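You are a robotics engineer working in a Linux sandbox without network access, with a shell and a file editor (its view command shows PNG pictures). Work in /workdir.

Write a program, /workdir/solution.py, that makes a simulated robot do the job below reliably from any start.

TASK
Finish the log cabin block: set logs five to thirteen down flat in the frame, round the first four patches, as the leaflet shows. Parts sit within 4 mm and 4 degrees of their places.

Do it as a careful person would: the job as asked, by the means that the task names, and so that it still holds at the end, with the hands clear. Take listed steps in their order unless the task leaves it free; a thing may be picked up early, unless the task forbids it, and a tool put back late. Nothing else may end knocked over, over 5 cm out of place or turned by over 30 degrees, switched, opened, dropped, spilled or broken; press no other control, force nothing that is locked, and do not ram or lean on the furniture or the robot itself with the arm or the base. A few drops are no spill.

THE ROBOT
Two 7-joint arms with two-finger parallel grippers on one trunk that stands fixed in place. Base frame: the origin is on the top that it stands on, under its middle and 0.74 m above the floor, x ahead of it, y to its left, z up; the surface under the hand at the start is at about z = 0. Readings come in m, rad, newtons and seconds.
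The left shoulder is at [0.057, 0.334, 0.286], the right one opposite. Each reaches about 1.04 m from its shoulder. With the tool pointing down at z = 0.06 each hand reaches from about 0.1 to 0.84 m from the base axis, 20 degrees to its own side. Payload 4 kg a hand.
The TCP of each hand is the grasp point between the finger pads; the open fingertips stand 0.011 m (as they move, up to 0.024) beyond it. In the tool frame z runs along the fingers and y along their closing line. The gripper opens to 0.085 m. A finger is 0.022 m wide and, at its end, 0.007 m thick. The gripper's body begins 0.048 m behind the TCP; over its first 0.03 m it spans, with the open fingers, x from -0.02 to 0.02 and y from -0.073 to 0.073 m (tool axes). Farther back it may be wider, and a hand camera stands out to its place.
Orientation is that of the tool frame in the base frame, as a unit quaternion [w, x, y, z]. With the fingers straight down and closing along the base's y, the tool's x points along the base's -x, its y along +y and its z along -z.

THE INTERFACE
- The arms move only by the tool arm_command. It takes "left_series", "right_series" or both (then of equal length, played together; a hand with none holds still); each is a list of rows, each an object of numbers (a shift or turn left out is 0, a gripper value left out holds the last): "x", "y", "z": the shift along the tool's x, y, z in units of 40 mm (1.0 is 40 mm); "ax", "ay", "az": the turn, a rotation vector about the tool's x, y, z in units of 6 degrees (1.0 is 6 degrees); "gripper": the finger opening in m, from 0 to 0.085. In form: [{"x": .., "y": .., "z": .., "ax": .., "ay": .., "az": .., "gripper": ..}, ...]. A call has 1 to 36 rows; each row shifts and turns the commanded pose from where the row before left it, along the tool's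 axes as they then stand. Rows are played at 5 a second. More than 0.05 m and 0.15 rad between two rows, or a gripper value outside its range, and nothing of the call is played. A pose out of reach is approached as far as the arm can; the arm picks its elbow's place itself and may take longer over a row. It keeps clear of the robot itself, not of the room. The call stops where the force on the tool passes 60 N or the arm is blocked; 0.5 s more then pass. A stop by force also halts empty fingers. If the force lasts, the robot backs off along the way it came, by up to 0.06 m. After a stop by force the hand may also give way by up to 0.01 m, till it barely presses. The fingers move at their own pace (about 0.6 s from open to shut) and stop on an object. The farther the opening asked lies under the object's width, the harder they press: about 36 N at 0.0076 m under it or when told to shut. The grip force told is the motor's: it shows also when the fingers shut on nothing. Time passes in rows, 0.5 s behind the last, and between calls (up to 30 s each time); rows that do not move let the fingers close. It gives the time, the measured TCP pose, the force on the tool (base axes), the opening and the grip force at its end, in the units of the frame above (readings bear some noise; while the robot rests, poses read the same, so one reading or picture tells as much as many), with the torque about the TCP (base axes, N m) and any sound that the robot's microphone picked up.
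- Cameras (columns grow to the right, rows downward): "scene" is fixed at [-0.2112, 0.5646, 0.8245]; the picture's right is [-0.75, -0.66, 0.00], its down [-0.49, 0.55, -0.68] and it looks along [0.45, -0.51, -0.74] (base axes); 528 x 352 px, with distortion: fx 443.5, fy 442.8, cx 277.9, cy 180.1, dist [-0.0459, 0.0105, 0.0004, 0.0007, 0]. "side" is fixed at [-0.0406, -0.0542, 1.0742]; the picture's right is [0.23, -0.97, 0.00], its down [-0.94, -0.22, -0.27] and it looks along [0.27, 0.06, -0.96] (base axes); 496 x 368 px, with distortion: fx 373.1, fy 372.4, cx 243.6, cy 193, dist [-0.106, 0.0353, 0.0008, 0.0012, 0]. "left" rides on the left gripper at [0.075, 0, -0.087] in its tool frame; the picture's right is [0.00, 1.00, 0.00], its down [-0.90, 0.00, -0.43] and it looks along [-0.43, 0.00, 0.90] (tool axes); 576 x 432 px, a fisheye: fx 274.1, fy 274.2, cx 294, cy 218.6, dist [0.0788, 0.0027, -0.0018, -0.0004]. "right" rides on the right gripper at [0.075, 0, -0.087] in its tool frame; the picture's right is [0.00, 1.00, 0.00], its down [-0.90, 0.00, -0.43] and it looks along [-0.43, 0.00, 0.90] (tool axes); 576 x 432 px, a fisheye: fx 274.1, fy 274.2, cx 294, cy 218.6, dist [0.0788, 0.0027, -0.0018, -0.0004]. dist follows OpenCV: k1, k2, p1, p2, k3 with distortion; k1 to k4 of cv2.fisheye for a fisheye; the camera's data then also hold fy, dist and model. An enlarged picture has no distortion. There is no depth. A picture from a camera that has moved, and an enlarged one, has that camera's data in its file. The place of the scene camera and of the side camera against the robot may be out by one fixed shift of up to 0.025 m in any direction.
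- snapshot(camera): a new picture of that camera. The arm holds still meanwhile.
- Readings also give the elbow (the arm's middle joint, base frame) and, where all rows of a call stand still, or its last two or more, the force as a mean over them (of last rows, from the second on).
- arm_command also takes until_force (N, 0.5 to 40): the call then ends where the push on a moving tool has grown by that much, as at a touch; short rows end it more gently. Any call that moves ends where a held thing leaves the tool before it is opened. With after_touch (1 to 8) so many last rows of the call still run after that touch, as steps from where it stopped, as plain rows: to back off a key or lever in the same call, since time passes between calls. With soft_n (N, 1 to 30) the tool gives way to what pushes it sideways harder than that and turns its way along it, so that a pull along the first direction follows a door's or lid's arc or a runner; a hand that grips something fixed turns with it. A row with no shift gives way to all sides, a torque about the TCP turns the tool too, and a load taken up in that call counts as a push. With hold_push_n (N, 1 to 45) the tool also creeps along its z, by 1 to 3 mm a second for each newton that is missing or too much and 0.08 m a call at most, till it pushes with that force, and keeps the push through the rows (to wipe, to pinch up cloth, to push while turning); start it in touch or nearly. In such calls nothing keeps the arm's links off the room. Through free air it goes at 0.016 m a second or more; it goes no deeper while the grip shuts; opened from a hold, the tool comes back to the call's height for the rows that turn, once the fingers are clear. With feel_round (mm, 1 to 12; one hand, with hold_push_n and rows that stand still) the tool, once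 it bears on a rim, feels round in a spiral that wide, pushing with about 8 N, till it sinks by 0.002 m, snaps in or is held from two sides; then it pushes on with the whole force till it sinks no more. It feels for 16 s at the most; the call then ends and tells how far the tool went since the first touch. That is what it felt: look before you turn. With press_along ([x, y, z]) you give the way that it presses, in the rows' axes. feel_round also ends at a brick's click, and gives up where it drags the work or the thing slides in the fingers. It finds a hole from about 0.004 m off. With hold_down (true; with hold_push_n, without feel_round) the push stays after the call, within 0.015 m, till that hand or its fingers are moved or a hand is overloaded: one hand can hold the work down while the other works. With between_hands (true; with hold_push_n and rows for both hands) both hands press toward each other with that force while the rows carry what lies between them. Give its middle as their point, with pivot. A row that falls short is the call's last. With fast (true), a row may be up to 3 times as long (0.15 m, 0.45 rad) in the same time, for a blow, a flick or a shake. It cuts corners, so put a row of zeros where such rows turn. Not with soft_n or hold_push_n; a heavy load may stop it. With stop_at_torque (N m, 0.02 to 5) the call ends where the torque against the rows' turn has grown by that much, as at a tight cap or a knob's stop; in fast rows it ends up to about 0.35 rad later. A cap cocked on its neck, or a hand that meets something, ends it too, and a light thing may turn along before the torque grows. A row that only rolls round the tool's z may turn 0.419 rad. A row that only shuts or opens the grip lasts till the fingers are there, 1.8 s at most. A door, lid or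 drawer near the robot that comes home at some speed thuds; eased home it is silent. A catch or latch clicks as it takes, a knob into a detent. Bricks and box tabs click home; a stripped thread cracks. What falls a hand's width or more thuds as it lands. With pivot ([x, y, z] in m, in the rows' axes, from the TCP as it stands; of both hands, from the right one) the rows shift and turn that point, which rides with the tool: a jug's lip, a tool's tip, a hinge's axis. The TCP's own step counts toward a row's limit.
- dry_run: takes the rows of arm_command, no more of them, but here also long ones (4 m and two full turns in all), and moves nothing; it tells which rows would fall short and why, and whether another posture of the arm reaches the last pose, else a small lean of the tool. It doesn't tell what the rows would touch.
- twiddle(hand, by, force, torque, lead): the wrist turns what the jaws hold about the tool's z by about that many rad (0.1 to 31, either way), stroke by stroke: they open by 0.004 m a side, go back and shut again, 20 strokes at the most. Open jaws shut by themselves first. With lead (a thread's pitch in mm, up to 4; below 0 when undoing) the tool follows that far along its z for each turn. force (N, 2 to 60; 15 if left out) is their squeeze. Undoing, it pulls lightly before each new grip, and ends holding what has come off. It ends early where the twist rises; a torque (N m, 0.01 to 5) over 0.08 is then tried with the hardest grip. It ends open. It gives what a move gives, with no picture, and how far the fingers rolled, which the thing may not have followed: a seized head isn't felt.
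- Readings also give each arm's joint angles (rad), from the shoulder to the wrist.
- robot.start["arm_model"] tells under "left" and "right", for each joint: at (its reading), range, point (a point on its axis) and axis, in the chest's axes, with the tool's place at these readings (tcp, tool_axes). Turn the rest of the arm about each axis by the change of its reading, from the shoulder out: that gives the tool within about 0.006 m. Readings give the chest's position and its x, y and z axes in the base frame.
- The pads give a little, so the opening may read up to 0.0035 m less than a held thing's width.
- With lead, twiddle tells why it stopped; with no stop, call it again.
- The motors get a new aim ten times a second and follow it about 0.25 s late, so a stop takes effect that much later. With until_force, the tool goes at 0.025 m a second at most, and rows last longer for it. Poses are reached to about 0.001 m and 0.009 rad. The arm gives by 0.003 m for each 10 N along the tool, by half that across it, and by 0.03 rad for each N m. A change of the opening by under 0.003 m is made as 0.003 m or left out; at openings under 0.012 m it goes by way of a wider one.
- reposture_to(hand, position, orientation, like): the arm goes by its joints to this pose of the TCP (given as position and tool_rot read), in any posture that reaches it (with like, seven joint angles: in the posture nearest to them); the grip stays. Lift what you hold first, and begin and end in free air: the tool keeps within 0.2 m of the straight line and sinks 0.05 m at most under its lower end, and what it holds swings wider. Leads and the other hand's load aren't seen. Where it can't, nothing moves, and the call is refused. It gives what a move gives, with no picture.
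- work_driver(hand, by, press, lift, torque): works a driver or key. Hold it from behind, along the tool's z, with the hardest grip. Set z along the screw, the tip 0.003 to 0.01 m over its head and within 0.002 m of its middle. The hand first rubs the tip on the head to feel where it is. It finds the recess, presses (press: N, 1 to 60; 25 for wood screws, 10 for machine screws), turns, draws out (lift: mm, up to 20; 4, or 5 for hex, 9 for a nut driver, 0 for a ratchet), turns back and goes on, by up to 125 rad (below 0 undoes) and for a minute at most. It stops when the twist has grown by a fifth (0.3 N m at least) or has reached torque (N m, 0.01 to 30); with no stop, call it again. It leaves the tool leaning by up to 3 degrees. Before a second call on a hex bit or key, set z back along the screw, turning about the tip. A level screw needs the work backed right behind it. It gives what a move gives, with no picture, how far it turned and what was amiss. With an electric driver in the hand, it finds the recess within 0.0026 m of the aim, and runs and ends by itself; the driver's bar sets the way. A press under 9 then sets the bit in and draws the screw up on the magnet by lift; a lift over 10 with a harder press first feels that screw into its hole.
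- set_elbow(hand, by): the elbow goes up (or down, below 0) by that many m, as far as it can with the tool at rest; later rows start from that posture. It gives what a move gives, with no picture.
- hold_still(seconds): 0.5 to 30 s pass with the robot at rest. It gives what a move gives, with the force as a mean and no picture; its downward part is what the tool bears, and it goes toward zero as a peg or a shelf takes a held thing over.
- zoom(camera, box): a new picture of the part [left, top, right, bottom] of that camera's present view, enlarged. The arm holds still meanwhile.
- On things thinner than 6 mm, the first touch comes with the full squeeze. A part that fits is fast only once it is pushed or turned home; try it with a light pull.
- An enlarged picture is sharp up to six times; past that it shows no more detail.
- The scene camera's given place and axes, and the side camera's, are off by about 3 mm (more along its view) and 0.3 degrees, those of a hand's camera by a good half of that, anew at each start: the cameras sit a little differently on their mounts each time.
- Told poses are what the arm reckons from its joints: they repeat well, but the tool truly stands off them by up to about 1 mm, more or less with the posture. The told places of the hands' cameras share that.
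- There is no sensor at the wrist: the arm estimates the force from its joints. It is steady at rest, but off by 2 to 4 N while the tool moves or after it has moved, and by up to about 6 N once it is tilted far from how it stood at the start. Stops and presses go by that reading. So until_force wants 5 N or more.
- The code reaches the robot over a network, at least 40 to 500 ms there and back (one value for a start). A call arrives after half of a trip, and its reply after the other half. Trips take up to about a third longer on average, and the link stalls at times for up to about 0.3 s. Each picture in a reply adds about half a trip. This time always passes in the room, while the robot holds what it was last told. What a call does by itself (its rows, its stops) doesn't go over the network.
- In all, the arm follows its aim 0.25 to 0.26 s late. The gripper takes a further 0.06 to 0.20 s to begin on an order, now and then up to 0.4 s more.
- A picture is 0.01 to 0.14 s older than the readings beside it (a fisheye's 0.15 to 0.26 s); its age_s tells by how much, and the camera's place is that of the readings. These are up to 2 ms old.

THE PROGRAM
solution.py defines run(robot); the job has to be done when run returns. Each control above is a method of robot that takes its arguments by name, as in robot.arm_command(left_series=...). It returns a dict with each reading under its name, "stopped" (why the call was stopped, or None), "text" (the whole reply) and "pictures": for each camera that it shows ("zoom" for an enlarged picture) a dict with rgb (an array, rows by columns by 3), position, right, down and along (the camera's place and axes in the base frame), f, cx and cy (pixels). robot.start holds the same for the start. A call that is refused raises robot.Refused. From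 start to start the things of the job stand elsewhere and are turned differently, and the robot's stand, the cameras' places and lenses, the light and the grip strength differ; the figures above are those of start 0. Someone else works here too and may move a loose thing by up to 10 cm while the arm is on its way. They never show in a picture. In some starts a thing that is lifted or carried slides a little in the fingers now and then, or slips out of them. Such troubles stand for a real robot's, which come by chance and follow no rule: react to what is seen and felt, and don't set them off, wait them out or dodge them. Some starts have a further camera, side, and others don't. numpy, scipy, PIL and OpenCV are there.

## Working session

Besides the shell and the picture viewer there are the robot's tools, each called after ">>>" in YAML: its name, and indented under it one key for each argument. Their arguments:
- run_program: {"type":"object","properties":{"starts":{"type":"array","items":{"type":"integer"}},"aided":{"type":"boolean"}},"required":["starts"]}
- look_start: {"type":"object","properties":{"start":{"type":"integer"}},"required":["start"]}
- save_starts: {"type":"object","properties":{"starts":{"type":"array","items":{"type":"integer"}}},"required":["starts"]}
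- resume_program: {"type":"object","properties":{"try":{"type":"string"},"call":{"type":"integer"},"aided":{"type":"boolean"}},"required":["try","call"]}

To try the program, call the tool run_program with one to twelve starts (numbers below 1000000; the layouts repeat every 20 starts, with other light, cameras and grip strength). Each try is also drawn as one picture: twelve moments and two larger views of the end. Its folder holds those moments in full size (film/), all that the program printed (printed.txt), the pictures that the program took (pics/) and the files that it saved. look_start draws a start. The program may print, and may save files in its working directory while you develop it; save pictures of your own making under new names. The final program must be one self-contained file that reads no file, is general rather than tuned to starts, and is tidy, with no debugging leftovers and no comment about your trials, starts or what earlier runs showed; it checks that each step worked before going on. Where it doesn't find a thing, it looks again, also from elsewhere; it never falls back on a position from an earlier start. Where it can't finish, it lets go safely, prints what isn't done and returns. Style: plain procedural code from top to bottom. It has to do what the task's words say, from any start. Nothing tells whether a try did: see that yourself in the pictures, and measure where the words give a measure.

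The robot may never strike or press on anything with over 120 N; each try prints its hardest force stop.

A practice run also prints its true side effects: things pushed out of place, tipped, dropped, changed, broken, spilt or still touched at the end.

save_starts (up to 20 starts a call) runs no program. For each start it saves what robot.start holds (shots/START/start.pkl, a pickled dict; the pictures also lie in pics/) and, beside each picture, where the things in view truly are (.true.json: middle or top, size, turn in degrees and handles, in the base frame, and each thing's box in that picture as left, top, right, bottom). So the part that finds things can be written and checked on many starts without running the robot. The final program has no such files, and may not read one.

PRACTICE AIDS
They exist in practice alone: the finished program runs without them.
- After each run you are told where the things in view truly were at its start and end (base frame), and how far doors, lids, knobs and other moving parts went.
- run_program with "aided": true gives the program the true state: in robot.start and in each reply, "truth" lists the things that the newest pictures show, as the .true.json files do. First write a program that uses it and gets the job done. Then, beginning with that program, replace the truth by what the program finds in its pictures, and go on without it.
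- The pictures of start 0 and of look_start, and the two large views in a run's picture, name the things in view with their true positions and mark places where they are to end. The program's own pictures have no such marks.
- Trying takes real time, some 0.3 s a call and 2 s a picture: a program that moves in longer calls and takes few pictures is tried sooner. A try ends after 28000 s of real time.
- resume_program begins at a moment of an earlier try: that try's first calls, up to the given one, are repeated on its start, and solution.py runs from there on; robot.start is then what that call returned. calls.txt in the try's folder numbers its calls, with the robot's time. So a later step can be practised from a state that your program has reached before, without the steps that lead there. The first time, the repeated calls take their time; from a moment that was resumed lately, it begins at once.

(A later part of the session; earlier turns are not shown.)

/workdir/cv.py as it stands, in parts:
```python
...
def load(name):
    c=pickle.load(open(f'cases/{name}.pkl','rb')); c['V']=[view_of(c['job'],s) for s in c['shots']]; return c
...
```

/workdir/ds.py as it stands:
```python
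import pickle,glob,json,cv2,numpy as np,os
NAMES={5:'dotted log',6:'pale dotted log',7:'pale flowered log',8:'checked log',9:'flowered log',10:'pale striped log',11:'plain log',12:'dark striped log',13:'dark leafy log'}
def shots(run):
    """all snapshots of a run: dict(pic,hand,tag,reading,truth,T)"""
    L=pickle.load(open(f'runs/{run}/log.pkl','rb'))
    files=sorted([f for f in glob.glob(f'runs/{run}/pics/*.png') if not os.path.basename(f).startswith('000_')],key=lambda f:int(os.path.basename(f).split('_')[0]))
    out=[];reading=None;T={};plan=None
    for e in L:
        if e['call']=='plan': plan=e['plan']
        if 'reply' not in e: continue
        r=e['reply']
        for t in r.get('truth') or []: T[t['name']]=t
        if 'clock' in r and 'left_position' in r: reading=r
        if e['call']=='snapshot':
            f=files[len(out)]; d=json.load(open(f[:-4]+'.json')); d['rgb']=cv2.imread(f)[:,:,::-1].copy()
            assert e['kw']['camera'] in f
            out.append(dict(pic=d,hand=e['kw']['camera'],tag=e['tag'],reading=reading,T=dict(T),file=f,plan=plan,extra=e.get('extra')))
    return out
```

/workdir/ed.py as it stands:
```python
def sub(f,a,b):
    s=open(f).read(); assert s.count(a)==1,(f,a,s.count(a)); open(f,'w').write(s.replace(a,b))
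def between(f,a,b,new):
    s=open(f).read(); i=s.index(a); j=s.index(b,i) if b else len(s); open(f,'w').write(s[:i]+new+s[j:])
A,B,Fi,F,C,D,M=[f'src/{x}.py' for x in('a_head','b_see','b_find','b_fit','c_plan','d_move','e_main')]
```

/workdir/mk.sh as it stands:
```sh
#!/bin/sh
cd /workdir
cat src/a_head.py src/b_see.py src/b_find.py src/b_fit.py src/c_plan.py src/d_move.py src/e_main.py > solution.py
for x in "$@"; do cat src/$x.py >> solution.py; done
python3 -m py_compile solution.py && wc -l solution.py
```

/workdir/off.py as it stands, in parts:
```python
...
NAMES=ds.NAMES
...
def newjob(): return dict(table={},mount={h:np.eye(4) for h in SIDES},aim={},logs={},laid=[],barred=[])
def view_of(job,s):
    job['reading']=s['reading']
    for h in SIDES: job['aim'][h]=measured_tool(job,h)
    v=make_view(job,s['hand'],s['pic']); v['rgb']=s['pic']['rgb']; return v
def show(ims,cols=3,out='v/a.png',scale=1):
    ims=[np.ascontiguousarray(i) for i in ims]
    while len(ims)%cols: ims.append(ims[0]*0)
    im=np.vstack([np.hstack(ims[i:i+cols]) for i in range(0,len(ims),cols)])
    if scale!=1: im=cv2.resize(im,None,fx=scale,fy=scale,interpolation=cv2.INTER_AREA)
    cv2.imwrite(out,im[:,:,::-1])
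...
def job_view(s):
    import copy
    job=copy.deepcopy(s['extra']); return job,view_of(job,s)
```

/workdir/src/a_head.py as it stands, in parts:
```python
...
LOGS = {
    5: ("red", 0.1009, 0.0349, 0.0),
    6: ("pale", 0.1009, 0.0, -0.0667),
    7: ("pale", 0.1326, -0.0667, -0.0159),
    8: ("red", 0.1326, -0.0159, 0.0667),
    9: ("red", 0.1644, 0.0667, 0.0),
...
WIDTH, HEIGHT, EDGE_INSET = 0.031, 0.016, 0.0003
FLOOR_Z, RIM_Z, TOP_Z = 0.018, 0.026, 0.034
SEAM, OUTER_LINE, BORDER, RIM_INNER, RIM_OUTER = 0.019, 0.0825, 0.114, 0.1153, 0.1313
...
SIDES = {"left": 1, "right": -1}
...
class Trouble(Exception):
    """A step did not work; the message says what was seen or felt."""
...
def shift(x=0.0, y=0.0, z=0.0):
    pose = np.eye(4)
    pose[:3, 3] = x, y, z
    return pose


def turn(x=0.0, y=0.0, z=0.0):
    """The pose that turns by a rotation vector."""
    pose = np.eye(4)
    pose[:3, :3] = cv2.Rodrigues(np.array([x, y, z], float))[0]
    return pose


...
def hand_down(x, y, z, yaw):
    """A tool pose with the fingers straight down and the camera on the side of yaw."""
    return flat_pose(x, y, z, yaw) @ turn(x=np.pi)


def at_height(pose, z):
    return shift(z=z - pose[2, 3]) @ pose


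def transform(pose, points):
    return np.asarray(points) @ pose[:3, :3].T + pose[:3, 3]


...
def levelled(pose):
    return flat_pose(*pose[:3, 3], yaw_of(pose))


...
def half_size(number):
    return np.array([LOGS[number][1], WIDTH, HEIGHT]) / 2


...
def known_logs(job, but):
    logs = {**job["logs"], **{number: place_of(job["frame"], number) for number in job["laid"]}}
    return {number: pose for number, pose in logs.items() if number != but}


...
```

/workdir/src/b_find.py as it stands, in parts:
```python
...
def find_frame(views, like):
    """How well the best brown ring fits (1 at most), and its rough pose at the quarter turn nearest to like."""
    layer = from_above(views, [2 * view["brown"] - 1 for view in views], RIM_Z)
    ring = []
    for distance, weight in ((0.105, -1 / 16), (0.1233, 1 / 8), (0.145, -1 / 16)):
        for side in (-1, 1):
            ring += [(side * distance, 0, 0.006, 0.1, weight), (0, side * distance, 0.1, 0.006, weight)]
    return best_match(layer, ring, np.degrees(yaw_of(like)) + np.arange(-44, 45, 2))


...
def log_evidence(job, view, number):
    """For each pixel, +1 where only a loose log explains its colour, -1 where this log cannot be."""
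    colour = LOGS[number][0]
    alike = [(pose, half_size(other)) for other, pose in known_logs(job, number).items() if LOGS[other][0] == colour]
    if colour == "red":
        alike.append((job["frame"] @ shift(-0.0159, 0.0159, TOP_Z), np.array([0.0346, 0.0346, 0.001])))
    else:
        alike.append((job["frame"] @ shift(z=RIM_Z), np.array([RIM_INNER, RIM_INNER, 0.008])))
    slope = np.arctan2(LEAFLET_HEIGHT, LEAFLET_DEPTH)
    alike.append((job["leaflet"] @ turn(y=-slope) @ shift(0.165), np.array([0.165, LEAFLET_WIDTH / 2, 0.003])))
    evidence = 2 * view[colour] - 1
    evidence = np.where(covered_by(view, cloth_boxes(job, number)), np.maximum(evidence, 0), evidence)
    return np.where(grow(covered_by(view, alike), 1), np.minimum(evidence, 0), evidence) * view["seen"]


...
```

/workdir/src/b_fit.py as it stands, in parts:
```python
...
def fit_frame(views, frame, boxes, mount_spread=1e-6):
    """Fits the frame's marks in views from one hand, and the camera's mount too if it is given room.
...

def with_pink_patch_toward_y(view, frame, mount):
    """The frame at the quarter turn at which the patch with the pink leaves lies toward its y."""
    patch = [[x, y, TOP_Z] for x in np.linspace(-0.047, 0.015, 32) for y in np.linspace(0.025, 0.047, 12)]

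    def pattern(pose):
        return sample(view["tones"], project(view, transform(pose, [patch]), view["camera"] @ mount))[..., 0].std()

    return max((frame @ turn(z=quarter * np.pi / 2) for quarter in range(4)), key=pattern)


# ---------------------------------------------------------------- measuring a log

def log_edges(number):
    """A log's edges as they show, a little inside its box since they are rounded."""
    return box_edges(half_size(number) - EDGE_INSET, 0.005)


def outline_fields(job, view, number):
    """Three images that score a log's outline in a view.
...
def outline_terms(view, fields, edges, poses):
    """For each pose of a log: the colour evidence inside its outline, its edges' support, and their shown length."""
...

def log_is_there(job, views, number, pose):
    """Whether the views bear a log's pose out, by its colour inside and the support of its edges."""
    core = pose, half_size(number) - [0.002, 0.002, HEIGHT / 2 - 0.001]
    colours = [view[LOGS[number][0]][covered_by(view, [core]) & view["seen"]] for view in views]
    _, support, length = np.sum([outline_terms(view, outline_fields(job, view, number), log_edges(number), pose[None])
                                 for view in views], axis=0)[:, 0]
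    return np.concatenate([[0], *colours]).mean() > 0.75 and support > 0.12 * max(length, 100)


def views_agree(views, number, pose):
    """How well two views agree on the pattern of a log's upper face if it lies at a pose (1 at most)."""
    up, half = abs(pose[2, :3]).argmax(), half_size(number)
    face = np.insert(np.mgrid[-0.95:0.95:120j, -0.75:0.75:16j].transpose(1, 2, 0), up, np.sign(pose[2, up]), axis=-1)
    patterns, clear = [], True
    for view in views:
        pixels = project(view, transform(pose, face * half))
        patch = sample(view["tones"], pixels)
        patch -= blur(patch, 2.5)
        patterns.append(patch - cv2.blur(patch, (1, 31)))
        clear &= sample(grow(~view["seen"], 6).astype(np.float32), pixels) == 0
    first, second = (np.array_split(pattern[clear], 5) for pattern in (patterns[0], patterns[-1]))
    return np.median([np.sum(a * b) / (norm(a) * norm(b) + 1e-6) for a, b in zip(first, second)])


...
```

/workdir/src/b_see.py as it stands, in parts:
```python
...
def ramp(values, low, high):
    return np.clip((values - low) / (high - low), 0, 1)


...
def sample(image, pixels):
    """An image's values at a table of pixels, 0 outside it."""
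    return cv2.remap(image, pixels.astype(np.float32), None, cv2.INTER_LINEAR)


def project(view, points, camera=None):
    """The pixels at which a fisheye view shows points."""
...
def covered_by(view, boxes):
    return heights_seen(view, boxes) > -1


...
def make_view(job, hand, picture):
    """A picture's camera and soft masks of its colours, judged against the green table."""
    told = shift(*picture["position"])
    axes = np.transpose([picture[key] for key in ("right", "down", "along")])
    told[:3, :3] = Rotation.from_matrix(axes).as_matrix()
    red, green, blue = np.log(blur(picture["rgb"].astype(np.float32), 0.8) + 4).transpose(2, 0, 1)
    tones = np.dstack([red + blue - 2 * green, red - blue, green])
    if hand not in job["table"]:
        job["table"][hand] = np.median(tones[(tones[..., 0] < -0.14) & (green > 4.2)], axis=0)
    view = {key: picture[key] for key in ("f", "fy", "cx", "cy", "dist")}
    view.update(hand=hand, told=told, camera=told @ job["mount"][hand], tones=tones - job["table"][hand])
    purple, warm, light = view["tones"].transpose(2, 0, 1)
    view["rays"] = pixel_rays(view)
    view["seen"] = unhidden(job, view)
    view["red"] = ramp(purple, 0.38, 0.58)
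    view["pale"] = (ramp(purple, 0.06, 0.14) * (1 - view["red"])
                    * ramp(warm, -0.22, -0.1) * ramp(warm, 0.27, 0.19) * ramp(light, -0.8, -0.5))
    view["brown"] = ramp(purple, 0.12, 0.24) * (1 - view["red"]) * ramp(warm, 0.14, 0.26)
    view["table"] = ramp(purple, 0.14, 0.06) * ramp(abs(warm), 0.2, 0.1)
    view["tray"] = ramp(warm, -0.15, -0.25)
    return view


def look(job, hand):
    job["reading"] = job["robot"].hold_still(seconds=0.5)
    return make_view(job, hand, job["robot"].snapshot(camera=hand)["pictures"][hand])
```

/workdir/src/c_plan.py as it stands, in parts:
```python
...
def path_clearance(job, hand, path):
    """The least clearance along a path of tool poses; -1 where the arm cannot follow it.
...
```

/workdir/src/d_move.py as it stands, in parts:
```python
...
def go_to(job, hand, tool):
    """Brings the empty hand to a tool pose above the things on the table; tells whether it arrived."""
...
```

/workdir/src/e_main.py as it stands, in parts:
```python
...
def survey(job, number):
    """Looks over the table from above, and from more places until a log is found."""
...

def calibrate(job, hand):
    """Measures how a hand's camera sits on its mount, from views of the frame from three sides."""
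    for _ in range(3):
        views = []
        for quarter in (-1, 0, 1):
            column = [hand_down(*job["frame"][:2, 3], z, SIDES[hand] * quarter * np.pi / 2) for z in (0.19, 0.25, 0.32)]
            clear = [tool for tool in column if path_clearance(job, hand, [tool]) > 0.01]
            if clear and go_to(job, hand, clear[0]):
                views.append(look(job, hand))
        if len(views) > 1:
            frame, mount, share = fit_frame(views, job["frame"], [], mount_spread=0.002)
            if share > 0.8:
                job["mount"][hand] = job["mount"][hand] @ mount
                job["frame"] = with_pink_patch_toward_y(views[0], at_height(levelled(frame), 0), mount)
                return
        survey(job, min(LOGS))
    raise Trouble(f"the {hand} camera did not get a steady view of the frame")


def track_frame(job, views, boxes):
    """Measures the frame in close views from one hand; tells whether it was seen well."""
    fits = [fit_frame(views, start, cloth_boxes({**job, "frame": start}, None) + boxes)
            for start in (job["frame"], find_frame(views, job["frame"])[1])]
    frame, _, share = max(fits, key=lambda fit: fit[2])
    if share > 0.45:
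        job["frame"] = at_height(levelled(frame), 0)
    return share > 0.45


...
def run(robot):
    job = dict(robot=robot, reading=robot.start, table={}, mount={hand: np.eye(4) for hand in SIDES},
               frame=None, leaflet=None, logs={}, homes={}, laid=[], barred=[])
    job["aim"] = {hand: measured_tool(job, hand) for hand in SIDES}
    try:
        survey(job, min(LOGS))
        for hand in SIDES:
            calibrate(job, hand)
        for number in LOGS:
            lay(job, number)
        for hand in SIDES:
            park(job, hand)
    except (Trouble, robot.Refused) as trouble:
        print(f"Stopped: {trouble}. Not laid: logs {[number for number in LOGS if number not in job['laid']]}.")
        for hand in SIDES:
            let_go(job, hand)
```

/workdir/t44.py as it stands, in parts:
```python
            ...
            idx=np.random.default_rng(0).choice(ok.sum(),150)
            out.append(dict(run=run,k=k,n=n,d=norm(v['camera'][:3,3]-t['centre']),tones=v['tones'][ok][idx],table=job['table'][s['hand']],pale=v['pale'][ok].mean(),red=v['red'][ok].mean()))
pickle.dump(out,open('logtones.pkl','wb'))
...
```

View /workdir/v/a.png

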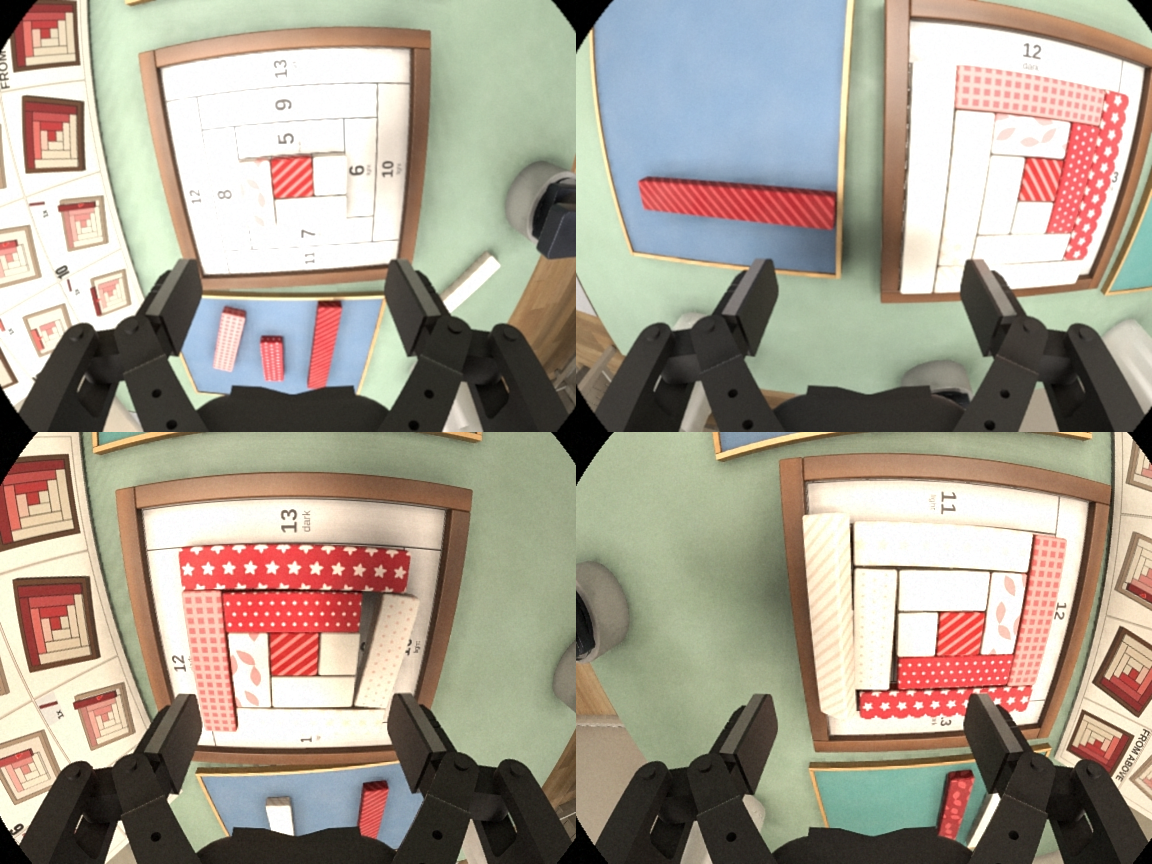

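```bash
cd /workdir && cat > t45.py <<'E'
"""margins of log_is_there in logged runs: colour, support ratio, clipped share"""
from off import *
import glob,copy
def cases(pat):
    for run in sorted(glob.glob(f'runs/{pat}*')):
        run=run[5:]; S=ds.shots(run); k=-1; tag=''
        for e in pickle.load(open(f'runs/{run}/log.pkl','rb')):
            if e['call']=='snapshot': k+=1
            if e['call']=='spy' and e['tag']=='log_is_there':
                n,pose=e['args']; s=S[k]
                if int(s['tag'].split()[0])!=n: continue
                yield run,k,n,pose,e['result'],(S[k-1:k+1] if 'inspect' in s['tag'] else [s])
def load_case(ss):
    job=copy.deepcopy(ss[-1]['extra']); return job,[view_of(job,s) for s in ss]
def margins(job,views,n,pose):
    core = pose, half_size(n) - [0.002, 0.002, HEIGHT / 2 - 0.001]
    M=[covered_by(v,[core])&v['seen'] for v in views]
    col=np.concatenate([[0]]+[v[LOGS[n][0]][m] for v,m in zip(views,M)]).mean()
    clip=np.concatenate([[0]]+[v['rgb'][m].max(axis=1)>250 for v,m in zip(views,M)]).mean()
    _,sup,ln=np.sum([outline_terms(v,outline_fields(job,v,n),log_edges(n),pose[None]) for v in views],axis=0)[:,0]
    return col,sup/max(ln,100),clip
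if __name__=='__main__':
    R=[]
    for run,k,n,pose,res,ss in cases(sys.argv[1]):
        job,V=load_case(ss); t=ss[-1]['T'][NAMES[n]]; ok=norm(pose[:3,3]-t['centre'])<0.004
        R.append((run,k,n,ss[-1]['tag'][2:12],ok,res,*margins(job,V,n,pose)))
    G=[r for r in R if r[4]]; print(len(R),len(G))
    f=lambda r:f"{r[0][4:]} p{r[1]} n{r[2]} {r[3]} ok={int(r[4])} c{r[6]:.2f} s{r[7]:.2f} clip{r[8]:.1f}"
    print('colour',*map(f,sorted(G,key=lambda r:r[6])[:6]),sep='\n  '); print('support',*map(f,sorted(G,key=lambda r:r[7])[:8]),sep='\n  ')
    print('wrong',*map(f,sorted([r for r in R if not r[4]],key=lambda r:-r[7])[:12]),sep='\n  ')
E
python3 t45.py 019
```

```text
117 113
colour
  start64 p57 n8 inspect<tr ok=1 c0.75 s0.42 clip0.0
  start62 p51 n9 inspect<tr ok=1 c0.87 s0.15 clip0.2
  start63 p53 n9 inspect<tr ok=1 c0.88 s0.27 clip0.1
  start64 p65 n9 inspect<tr ok=1 c0.88 s0.22 clip0.1
  start64 p61 n9 grasp<tran ok=1 c0.88 s0.41 clip0.1
  start65 p51 n9 inspect<ap ok=1 c0.88 s0.34 clip0.1
support
  start62 p51 n9 inspect<tr ok=1 c0.87 s0.15 clip0.2
  start64 p65 n9 inspect<tr ok=1 c0.88 s0.22 clip0.1
  start63 p53 n9 inspect<tr ok=1 c0.88 s0.27 clip0.1
  start64 p25 n6 inspect<tr ok=1 c1.00 s0.29 clip0.5
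  start65 p53 n9 inspect<sl ok=1 c0.88 s0.30 clip0.0
  start65 p55 n9 inspect<ap ok=1 c0.88 s0.34 clip0.0
  start65 p49 n9 inspect<tr ok=1 c0.88 s0.34 clip0.1
  start65 p51 n9 inspect<ap ok=1 c0.88 s0.34 clip0.1
wrong
  start64 p47 n8 inspect<se ok=0 c0.06 s0.05 clip0.0
  start64 p41 n8 inspect<se ok=0 c0.58 s-0.05 clip0.0
  start64 p43 n8 inspect<se ok=0 c0.21 s-0.20 clip0.5
  start64 p45 n8 inspect<se ok=0 c0.20 s-0.24 clip0.3
```

```bash
cd /workdir && python3 - <<'E'
from off import *
O=pickle.load(open('logtones.pkl','rb'))
import collections
D=collections.defaultdict(list)
for o in O:
    a=o['tones']+o['table']; red=a[:,2]+(a[:,0]+a[:,1])/2
    if np.median(o['tones'][:,2])<-0.5: continue
    k=8 if o['n']==8 else 'p' if LOGS[o['n']][0]=='pale' else None
    if k: D[(o['run'],tuple(o['table'].round(2).tolist()))].append((k,np.median(red),np.percentile(a[:,0],[15,50,85]),np.median(o['tones'][:,0])))
for key,L in D.items():
    e=[l for l in L if l[0]==8 and l[3]>0.3]; p=[l for l in L if l[0]=='p' and l[3]<0.33]
    if not e or not p: continue
    w=min(e,key=lambda l:l[2][1])
    if w[3]<0.62: print(key[0][4:],key[1],'worst8 R',round(np.exp(w[1])-4),w[2],round(w[3],2),'| pale abs85 max',np.percentile([l[2][2] for l in p],[50,95]))
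E
```

```text
start47 (-0.27000001072883606, 0.12999999523162842, 4.980000019073486) worst8 R 251 [0.3  0.34 0.52] 0.61 | pale abs85 max [-0.05 -0.03]
start40 (-0.27000001072883606, 0.11999999731779099, 5.0) worst8 R 252 [0.25 0.34 0.52] 0.61 | pale abs85 max [-0.03 -0.  ]
start45 (-0.20999999344348907, -0.0, 4.940000057220459) worst8 R 251 [0.31 0.39 0.59] 0.61 | pale abs85 max [0.02 0.05]
start48 (-0.20999999344348907, -0.029999999329447746, 4.96999979019165) worst8 R 241 [0.34 0.39 0.42] 0.59 | pale abs85 max [0.   0.03]
start53 (-0.18000000715255737, 0.0, 5.050000190734863) worst8 R 253 [0.28 0.43 0.64] 0.61 | pale abs85 max [0.04 0.06]
start53 (-0.23000000417232513, -0.03999999910593033, 5.070000171661377) worst8 R 253 [0.27 0.34 0.59] 0.57 | pale abs85 max [0.   0.01]
start54 (-0.25, 0.14000000059604645, 5.230000019073486) worst8 R 253 [0.1  0.15 0.32] 0.4 | pale abs85 max [-0.03  0.  ]
start54 (-0.2800000011920929, 0.07999999821186066, 5.070000171661377) worst8 R 252 [0.26 0.29 0.36] 0.57 | pale abs85 max [-0.05 -0.  ]
start61 (-0.25999999046325684, 0.03999999910593033, 5.010000228881836) worst8 R 253 [0.27 0.28 0.31] 0.54 | pale abs85 max [-0.02  0.  ]
start62 (-0.23999999463558197, 0.05000000074505806, 5.179999828338623) worst8 R 254 [0.15 0.21 0.36] 0.46 | pale abs85 max [-0.02  0.  ]
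start62 (-0.25, 0.05999999865889549, 5.239999771118164) worst8 R 254 [0.07 0.08 0.12] 0.33 | pale abs85 max [0. 0.]
start63 (-0.25, 0.009999999776482582, 4.909999847412109) worst8 R 252 [0.26 0.36 0.49] 0.6 | pale abs85 max [-0.01  0.01]
start64 (-0.23999999463558197, 0.07999999821186066, 5.25) worst8 R 253 [0.17 0.18 0.2 ] 0.43 | pale abs85 max [-0.01  0.  ]
start64 (-0.28999999165534973, -0.05999999865889549, 5.210000038146973) worst8 R 226 [0.16 0.17 0.19] 0.46 | pale abs85 max [-0.07 -0.02]
start65 (-0.2199999988079071, -0.009999999776482582, 5.230000019073486) worst8 R 252 [0.31 0.33 0.34] 0.55 | pale abs85 max [-0.01  0.01]
start65 (-0.23000000417232513, -0.019999999552965164, 5.159999847412109) worst8 R 252 [0.24 0.25 0.27] 0.48 | pale abs85 max [0. 0.]
```

```bash
cd /workdir && cat > t46.py <<'E'
from off import *
import glob,os
patch=[[x,y,TOP_Z] for x in np.linspace(-0.047,0.015,32) for y in np.linspace(0.025,0.047,12)]
for run in sorted(glob.glob('runs/01[3459]*')+glob.glob('runs/02*')):
    run=run[5:]; S=ds.shots(run); C=[s for s in S[:14] if 'calibrate' in s['tag'] and 'survey' not in s['tag']]
    later=next(s['extra'] for s in S if s['tag'][0]=='5' and s['extra']); job=newjob(); job['mount']=later['mount']; job['table']=later['table']; o=[]
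    for s in C:
        v=view_of(job,s); P=[sample(v['tones'],project(v,transform(later['frame']@turn(z=q*np.pi/2),[patch])))[...,0].std() for q in range(4)]
        o.append(f"{P[0]:.3f}/{max(P[1:]):.3f}")
    print(run[4:],*o)
E
python3 t46.py
```

```text
Traceback (most recent call last):
  File "/workdir/t46.py", line 8, in <module>
    v=view_of(job,s); P=[sample(v['tones'],project(v,transform(later['frame']@turn(z=q*np.pi/2),[patch])))[...,0].std() for q in range(4)]
                                                               ~~~~~~~~~~~~~~^~~~~~~~~~~~~~~~~~
ValueError: matmul: Input operand 0 does not have enough dimensions (has 0, gufunc core with signature (n?,k),(k,m?)->(n?,m?) requires 1)
```

```bash
cd /workdir && sed -i "s/later=next(s\['extra'\] for s in S if s\['tag'\]\[0\]=='5' and s\['extra'\])/later=next(s['extra'] for s in S if s['tag'][0]=='6' and s['extra'])/" t46.py && python3 t46.py
```

```text
Traceback (most recent call last):
  File "/workdir/t46.py", line 6, in <module>
    later=next(s['extra'] for s in S if s['tag'][0]=='6' and s['extra']); job=newjob(); job['mount']=later['mount']; job['table']=later['table']; o=[]
StopIteration
```

```bash
cd /workdir && sed -i "s/later=next(s\['extra'\] for s in S if s\['tag'\]\[0\]=='6' and s\['extra'\])/later=next(s['extra'] for s in S if s['tag'][0]=='5' and 'approach' in s['tag'])/" t46.py && python3 t46.py
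```

```text
start42 0.167/0.014 0.173/0.014 0.172/0.014 0.154/0.013 0.160/0.013 0.150/0.012
start45 0.132/0.013 0.142/0.014 0.139/0.012 0.098/0.025 0.133/0.014 0.118/0.018
start48 0.102/0.014 0.117/0.014 0.108/0.013 0.129/0.013 0.133/0.014 0.125/0.015
start49 0.156/0.015 0.164/0.012 0.164/0.014 0.160/0.012 0.158/0.013 0.147/0.013
start51 0.159/0.012 0.169/0.015 0.167/0.012 0.163/0.015 0.163/0.014 0.158/0.017
start53 0.143/0.026 0.154/0.015 0.147/0.013 0.136/0.013 0.140/0.014 0.105/0.019
start54 0.073/0.032 0.077/0.026 0.110/0.015 0.065/0.027 0.104/0.014 0.086/0.014
start57 0.148/0.016 0.154/0.013 0.154/0.015 0.135/0.012 0.135/0.013 0.126/0.012
start58 0.152/0.016 0.158/0.016 0.151/0.016 0.114/0.014 0.120/0.016 0.111/0.014
start61 0.152/0.014 0.158/0.014 0.157/0.014 0.129/0.015 0.119/0.017 0.101/0.024
start62 0.080/0.016 0.099/0.015 0.065/0.021 0.039/0.013 0.029/0.024 0.005/0.010
start63 0.137/0.015 0.147/0.014 0.149/0.015 0.087/0.019 0.116/0.016 0.100/0.015
start64 0.115/0.016 0.127/0.017 0.098/0.012 0.097/0.015 0.134/0.012 0.109/0.010
start65 0.109/0.014 0.120/0.015 0.110/0.013 0.101/0.011 0.072/0.016 0.077/0.009
```

```bash
cd /workdir && cat > t47.py <<'E'
from off import *
import glob,os
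for run in sorted(glob.glob('runs/01[3459]*')+glob.glob('runs/02*')):
    tag='';cal=[];tr={}
    for e in pickle.load(open(run+'/log.pkl','rb')):
        if e['call']!='spy': tag=e['tag']
        elif e['tag']=='fit_frame':
            if 'calibrate' in tag: cal.append(round(float(e['result'][2]),2))
            else: tr.setdefault(tag.split()[1][:7],[]).append(e['result'][2])
    print(run[9:],cal,{k:np.sort(np.max(np.reshape(v,(-1,2)),axis=1))[:3].round(2).tolist() for k,v in tr.items() if len(v)%2==0})
E
python3 t47.py
```

```text
start42 [0.98, 0.99] {}
start45 [0.92, 0.91] {}
start48 [0.99, 0.98] {'line_up': [0.75, 0.91, 0.94]}
start49 [0.98, 0.97] {'line_up': [1.0]}
start51 [0.99, 0.99] {}
start53 [0.99, 0.99] {'inspect': [0.75, 0.75, 0.75], 'line_up': [0.75, 0.89, 1.0]}
start54 [0.85, 0.99] {'inspect': [0.72, 0.73, 0.73], 'line_up': [0.75, 0.75, 0.75]}
start57 [0.83, 1.0] {'inspect': [0.9, 0.91, 0.93], 'line_up': [0.87, 0.88]}
start58 [0.81, 0.95] {'line_up': [0.72, 0.76, 0.84], 'inspect': [0.44, 0.48, 0.54]}
start61 [0.83, 0.98] {'line_up': [0.73, 0.82, 0.88], 'inspect': [0.62, 0.7, 0.73]}
start62 [0.84, 0.92] {'line_up': [0.73, 0.74, 0.84], 'inspect': [0.78, 0.85, 0.87]}
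start63 [0.85, 0.97] {'line_up': [0.71, 0.71, 0.78], 'inspect': [0.8, 0.83, 0.89]}
start64 [0.84, 0.99] {'line_up': [0.69, 0.78, 0.78], 'inspect': [0.78, 0.82, 0.85]}
start65 [0.81, 0.95] {'line_up': [0.66, 0.67, 0.84], 'inspect': [0.68, 0.82, 0.82]}
```

```bash
cd /workdir && cp -r src src_bak3 && python3 - <<'E'
from ed import *
sub(A,'8: ("red", 0.1326','8: ("pink", 0.1326')
between(B,'    view["red"] = ramp(purple, 0.38, 0.58)','    view["brown"]','''    # Overexposure takes the colour cast out of white and leaves only a tinge of pink.
    warm = warm + ramp(green, 5.45, 5.53) * (0.08 - warm)
    tinge = np.maximum(ramp(purple, 0.33, 0.43), ramp(red, 5.48, 5.53) * ramp(tones[..., 0], 0.03, 0.09))
    view["red"] = ramp(purple, 0.38, 0.58)
    view["pink"] = np.maximum(view["red"], tinge * ramp(purple - warm, -0.02, 0.08) * ramp(light, -0.6, -0.4))
    view["pale"] = (ramp(purple, 0.06, 0.14) * (1 - view["red"])
                    * ramp(warm, -0.22, -0.1) * ramp(warm, 0.27, 0.19) * ramp(light, -0.8, -0.5))
''')
sub(Fi,'''    alike = [(pose, half_size(other)) for other, pose in known_logs(job, number).items() if LOGS[other][0] == colour]
    if colour == "red":
        alike.append((job["frame"] @ shift(-0.0159, 0.0159, TOP_Z), np.array([0.0346, 0.0346, 0.001])))
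    else:
        alike.append((job["frame"] @ shift(z=RIM_Z), np.array([RIM_INNER, RIM_INNER, 0.008])))
''','''    alike = [(pose, half_size(other)) for other, pose in known_logs(job, number).items()
             if (LOGS[other][0] == "pale") == (colour == "pale")]
    if colour == "pale":
        alike.append((job["frame"] @ shift(z=RIM_Z), np.array([RIM_INNER, RIM_INNER, 0.008])))
    else:
        alike.append((job["frame"] @ shift(-0.0159, 0.0159, TOP_Z), np.array([0.0346, 0.0346, 0.001])))
''')
between(F,'def with_pink_patch_toward_y','# ---------------------------------------------------------------- measuring a log','''def leafiness(view, frame, mount):
    """For each quarter turn of the frame, how patterned the patch toward its y looks. The pink leaves belong there."""
    patch = [[[x, y, TOP_Z] for x in np.linspace(-0.047, 0.015, 32) for y in np.linspace(0.025, 0.047, 12)]]
    pixels = [project(view, transform(frame @ turn(z=quarter * np.pi / 2), patch), view["camera"] @ mount)
              for quarter in range(4)]
    return sample(view["tones"], np.vstack(pixels))[..., 0].std(axis=1)


''')
between(M,'def calibrate','def track_frame','''def calibrate(job, hand):
    """Measures how a hand's camera sits and which way round the frame lies, from views from three sides."""
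    for enough in (0.8, 0.7, 0.5):
        views = []
        for quarter in (-1, 0, 1):
            column = [hand_down(*job["frame"][:2, 3], z, SIDES[hand] * quarter * np.pi / 2) for z in (0.19, 0.25, 0.32)]
            clear = [tool for tool in column if path_clearance(job, hand, [tool]) > 0.01]
            if clear and go_to(job, hand, clear[0]):
                views.append(look(job, hand))
        if len(views) > 1:
            frame, mount, _ = fit_frame(views, job["frame"], [], mount_spread=0.002)
            leaves = job["leaves"] + sum(leafiness(view, frame, mount) for view in views)
            frame = at_height(levelled(frame), 0) @ turn(z=leaves.argmax() * np.pi / 2)
            frame, mount, share = fit_frame(views, frame, [], mount_spread=0.002)
            if share > enough:
                job["mount"][hand] = mount
                job.update(frame=at_height(levelled(frame), 0), leaves=np.roll(leaves, -leaves.argmax()))
                return
        survey(job, min(LOGS))
    raise Trouble(f"the {hand} camera did not get a steady view of the frame")


''')
sub(M,'frame=None, leaflet=None, logs={}','frame=None, leaves=np.zeros(4), leaflet=None, logs={}')
E
cat > t48.py <<'E'
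from off import *
A=ds.shots('019_start62'); B=ds.shots('014_start54'); C=ds.shots('019_start64'); ims=[]
for s in (A[9],A[66],B[156],C[34],C[57],ds.shots('019_start63')[40]):
    job,v=job_view(s); im=np.dstack([v['pink'],v['pale'],v['brown']])*255; im[~v['seen']]*=.3; ims.append(im.astype(np.uint8))
show(ims,3,scale=.8)
E
python3 t48.py; (python3 t45.py 019 > o1; python3 t45.py 015 > o2) ; cat o1 o2
```

```text
117 113
colour
  start62 p51 n9 inspect<tr ok=1 c0.87 s0.15 clip0.2
  start63 p53 n9 inspect<tr ok=1 c0.88 s0.27 clip0.1
  start64 p65 n9 inspect<tr ok=1 c0.88 s0.22 clip0.1
  start64 p61 n9 grasp<tran ok=1 c0.88 s0.41 clip0.1
  start65 p51 n9 inspect<ap ok=1 c0.88 s0.34 clip0.1
  start65 p53 n9 inspect<sl ok=1 c0.88 s0.30 clip0.0
support
  start62 p51 n9 inspect<tr ok=1 c0.87 s0.15 clip0.2
  start64 p65 n9 inspect<tr ok=1 c0.88 s0.22 clip0.1
  start63 p53 n9 inspect<tr ok=1 c0.88 s0.27 clip0.1
  start64 p25 n6 inspect<tr ok=1 c1.00 s0.29 clip0.5
  start65 p53 n9 inspect<sl ok=1 c0.88 s0.30 clip0.0
  start65 p55 n9 inspect<ap ok=1 c0.88 s0.34 clip0.0
  start65 p49 n9 inspect<tr ok=1 c0.88 s0.34 clip0.1
  start65 p51 n9 inspect<ap ok=1 c0.88 s0.34 clip0.1
wrong
  start64 p47 n8 inspect<se ok=0 c0.08 s0.05 clip0.0
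  start64 p41 n8 inspect<se ok=0 c0.58 s-0.05 clip0.0
  start64 p43 n8 inspect<se ok=0 c0.23 s-0.20 clip0.5
  start64 p45 n8 inspect<se ok=0 c0.20 s-0.24 clip0.3
137 134
colour
  start58 p76 n9 inspect<tr ok=1 c0.86 s0.21 clip0.0
  start61 p90 n9 inspect<sl ok=1 c0.87 s0.30 clip0.0
  start58 p73 n9 inspect<ap ok=1 c0.87 s0.21 clip0.1
  start58 p71 n9 inspect<tr ok=1 c0.87 s0.23 clip0.0
  start58 p78 n9 inspect<ap ok=1 c0.87 s0.23 clip0.0
  start61 p84 n9 inspect<tr ok=1 c0.87 s0.12 clip0.0
support
  start61 p84 n9 inspect<tr ok=1 c0.87 s0.12 clip0.0
  start58 p73 n9 inspect<ap ok=1 c0.87 s0.21 clip0.1
  start58 p76 n9 inspect<tr ok=1 c0.86 s0.21 clip0.0
  start58 p83 n9 inspect<tr ok=1 c0.89 s0.21 clip0.0
  start58 p71 n9 inspect<tr ok=1 c0.87 s0.23 clip0.0
  start61 p88 n9 inspect<ap ok=1 c0.88 s0.23 clip0.0
  start58 p78 n9 inspect<ap ok=1 c0.87 s0.23 clip0.0
  start61 p86 n9 inspect<to ok=1 c0.88 s0.29 clip0.0
wrong
  start58 p108 n11  inspect<t ok=0 c1.00 s0.46 clip0.0
  start61 p127 n11  inspect<t ok=0 c0.99 s0.38 clip0.4
  start61 p49 n6 inspect<tr ok=0 c1.00 s0.27 clip0.6
```

View /workdir/v/a.png

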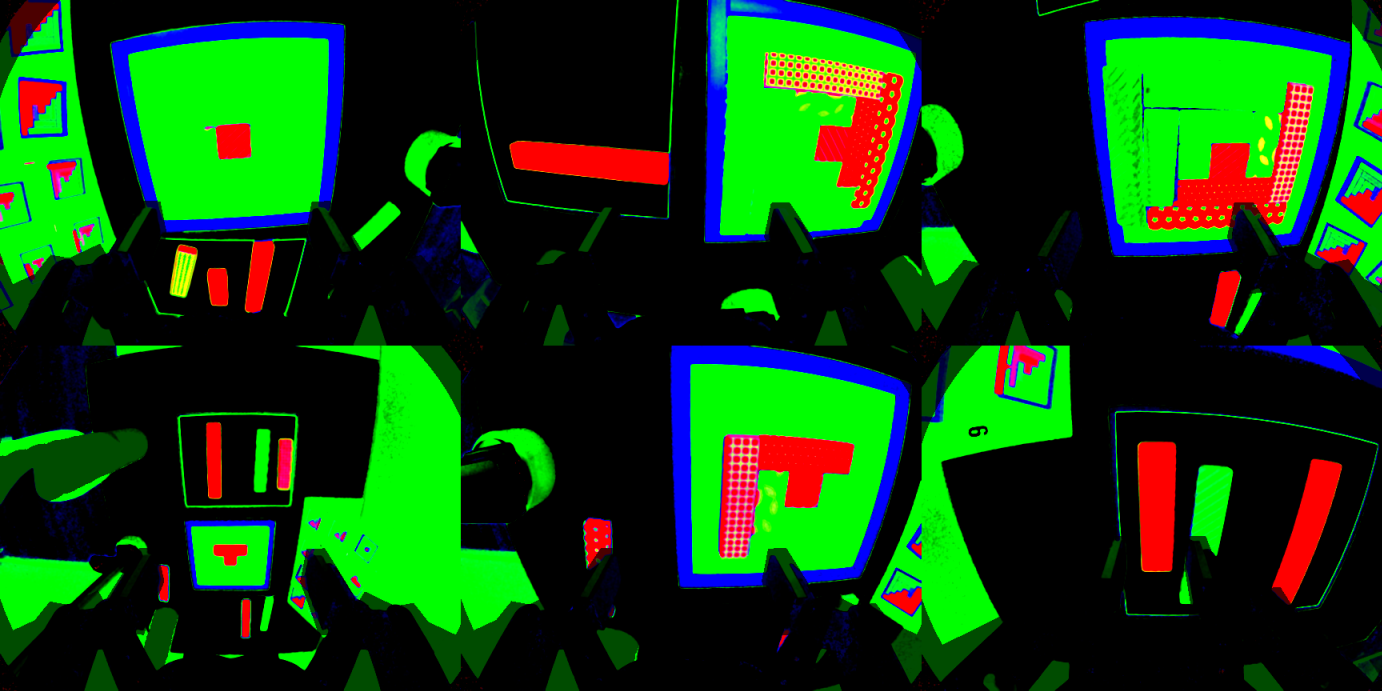

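```bash
cd /workdir && python3 - <<'E'
from ed import *
sub(B,'''    tinge = np.maximum(ramp(purple, 0.33, 0.43), ramp(red, 5.48, 5.53) * ramp(tones[..., 0], 0.03, 0.09))
''','''    beyond_white = np.minimum(tones[..., 0], purple - 0.22)
    tinge = np.maximum(ramp(purple, 0.33, 0.43), ramp(red, 5.48, 5.53) * ramp(beyond_white, 0.03, 0.09))
''')
sub(B,'ramp(purple, 0.06, 0.14) * (1 - view["red"])','ramp(purple, 0.06, 0.14) * (1 - view["pink"])')
between(F,'def log_is_there','def views_agree','''def log_is_there(job, views, number, pose):
    """Whether the views bear a log's pose out, by its colour inside and the support of its edges."""
    core = pose, half_size(number) - [0.002, 0.002, HEIGHT / 2 - 0.001]
    colours = np.concatenate([[0], *(view[LOGS[number][0]][covered_by(view, [core]) & view["seen"]] for view in views)])
    terms = [outline_terms(view, outline_fields(job, view, number), log_edges(number), pose[None]) for view in views]
    evidence, support, length = np.sum(terms, axis=0)[:, 0]
    return colours.mean() > 0.75 and support / max(length, 100) + 0.15 * ramp(evidence / len(colours), 0, 1) > 0.12


''')
sub('t45.py',"_,sup,ln=","ev,sup,ln=")
sub('t45.py',"return col,sup/max(ln,100),clip","return col,sup/max(ln,100)+0.15*ramp(ev/(1+sum(m.sum() for m in M)),0,1),clip")
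sub('t45.py',"[:6]","[:3]");sub('t45.py',"[:8]","[:4]");sub('t45.py',"[:12]","[:6]")
sub('t44.py',"red=v['red'][ok].mean()","red=v['red'][ok].mean(),pink=v['pink'][ok].mean()")
E
(python3 t45.py 019 > o1; python3 t45.py 014 >> o1) & python3 t44.py > o2; wait; cat o1 o2; python3 - <<'E'
from off import *
O=pickle.load(open('logtones.pkl','rb'))
for n in (6,7,8,10,11):
    c=LOGS[n][0]; L=sorted([o for o in O if o['n']==n and np.std(o['tones'][:,2])<0.13 and np.median(o['tones'][:,2])>-.6],key=lambda o:o[c])
    print(n,[(o['run'][4:],o['k'],round(float(o[c]),2)) for o in L[:4]])
E
```

```text
117 113
colour
  start62 p51 n9 inspect<tr ok=1 c0.87 s0.27 clip0.2
  start63 p53 n9 inspect<tr ok=1 c0.88 s0.40 clip0.1
  start64 p65 n9 inspect<tr ok=1 c0.88 s0.34 clip0.1
support
  start62 p51 n9 inspect<tr ok=1 c0.87 s0.27 clip0.2
  start64 p25 n6 inspect<tr ok=1 c1.00 s0.29 clip0.5
  start64 p65 n9 inspect<tr ok=1 c0.88 s0.34 clip0.1
  start65 p25 n6 inspect<tr ok=1 c1.00 s0.40 clip0.7
wrong
  start64 p47 n8 inspect<se ok=0 c0.08 s0.05 clip0.0
  start64 p41 n8 inspect<se ok=0 c0.58 s-0.05 clip0.0
  start64 p43 n8 inspect<se ok=0 c0.23 s-0.20 clip0.5
  start64 p45 n8 inspect<se ok=0 c0.20 s-0.24 clip0.3
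109 108
colour
  start54 p82 n9 inspect<sl ok=1 c0.85 s0.44 clip0.3
  start54 p80 n9 inspect<ap ok=1 c0.86 s0.43 clip0.3
  start54 p78 n9 inspect<tr ok=1 c0.87 s0.34 clip0.4
support
  start54 p141 n10  inspect<t ok=1 c1.00 s0.23 clip0.7
  start54 p109 n10  inspect<t ok=1 c0.99 s0.24 clip0.7
  start54 p121 n10  inspect<a ok=1 c0.97 s0.25 clip0.1
  start54 p159 n10  inspect<t ok=1 c1.00 s0.26 clip0.6
wrong
  start54 p97 n10  inspect<a ok=0 c0.96 s0.35 clip0.2
5 754 [0.   0.44 0.97 0.99 1.  ]
6 725 [0.   0.37 0.98 1.   1.  ]
7 719 [0.   0.84 0.97 1.   1.  ]
8 652 [0.   0.71 0.98 1.   1.  ]
9 655 [0.   0.05 0.87 0.9  0.94]
10 525 [0.   0.25 0.92 1.   1.  ]
11 627 [0.02 0.39 0.94 1.   1.  ]
12 720 [0.   0.23 0.85 1.   1.  ]
13 685 [0.   0.18 0.71 1.   1.  ]
6 [('start58', 111, 0.92), ('start48', 90, 0.95), ('start58', 51, 0.95), ('start45', 54, 0.95)]
7 [('start53', 15, 0.95), ('start49', 3, 0.95), ('start41', 42, 0.96), ('start43', 72, 0.96)]
8 [('start62', 9, 0.71), ('start62', 81, 0.71), ('start62', 6, 0.78), ('start62', 66, 0.87)]
10 [('start58', 111, 0.97), ('start65', 30, 0.98), ('start48', 54, 0.99), ('start48', 1, 0.99)]
11 [('start45', 123, 0.94), ('start45', 114, 0.94), ('start54', 24, 0.95), ('start45', 0, 0.95)]
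```

```bash
cd /workdir && sed -i 's/colours.mean() > 0.75/colours.mean() > 0.65/' src/b_fit.py && ./mk.sh x_log
```

```text
1423 solution.py
```

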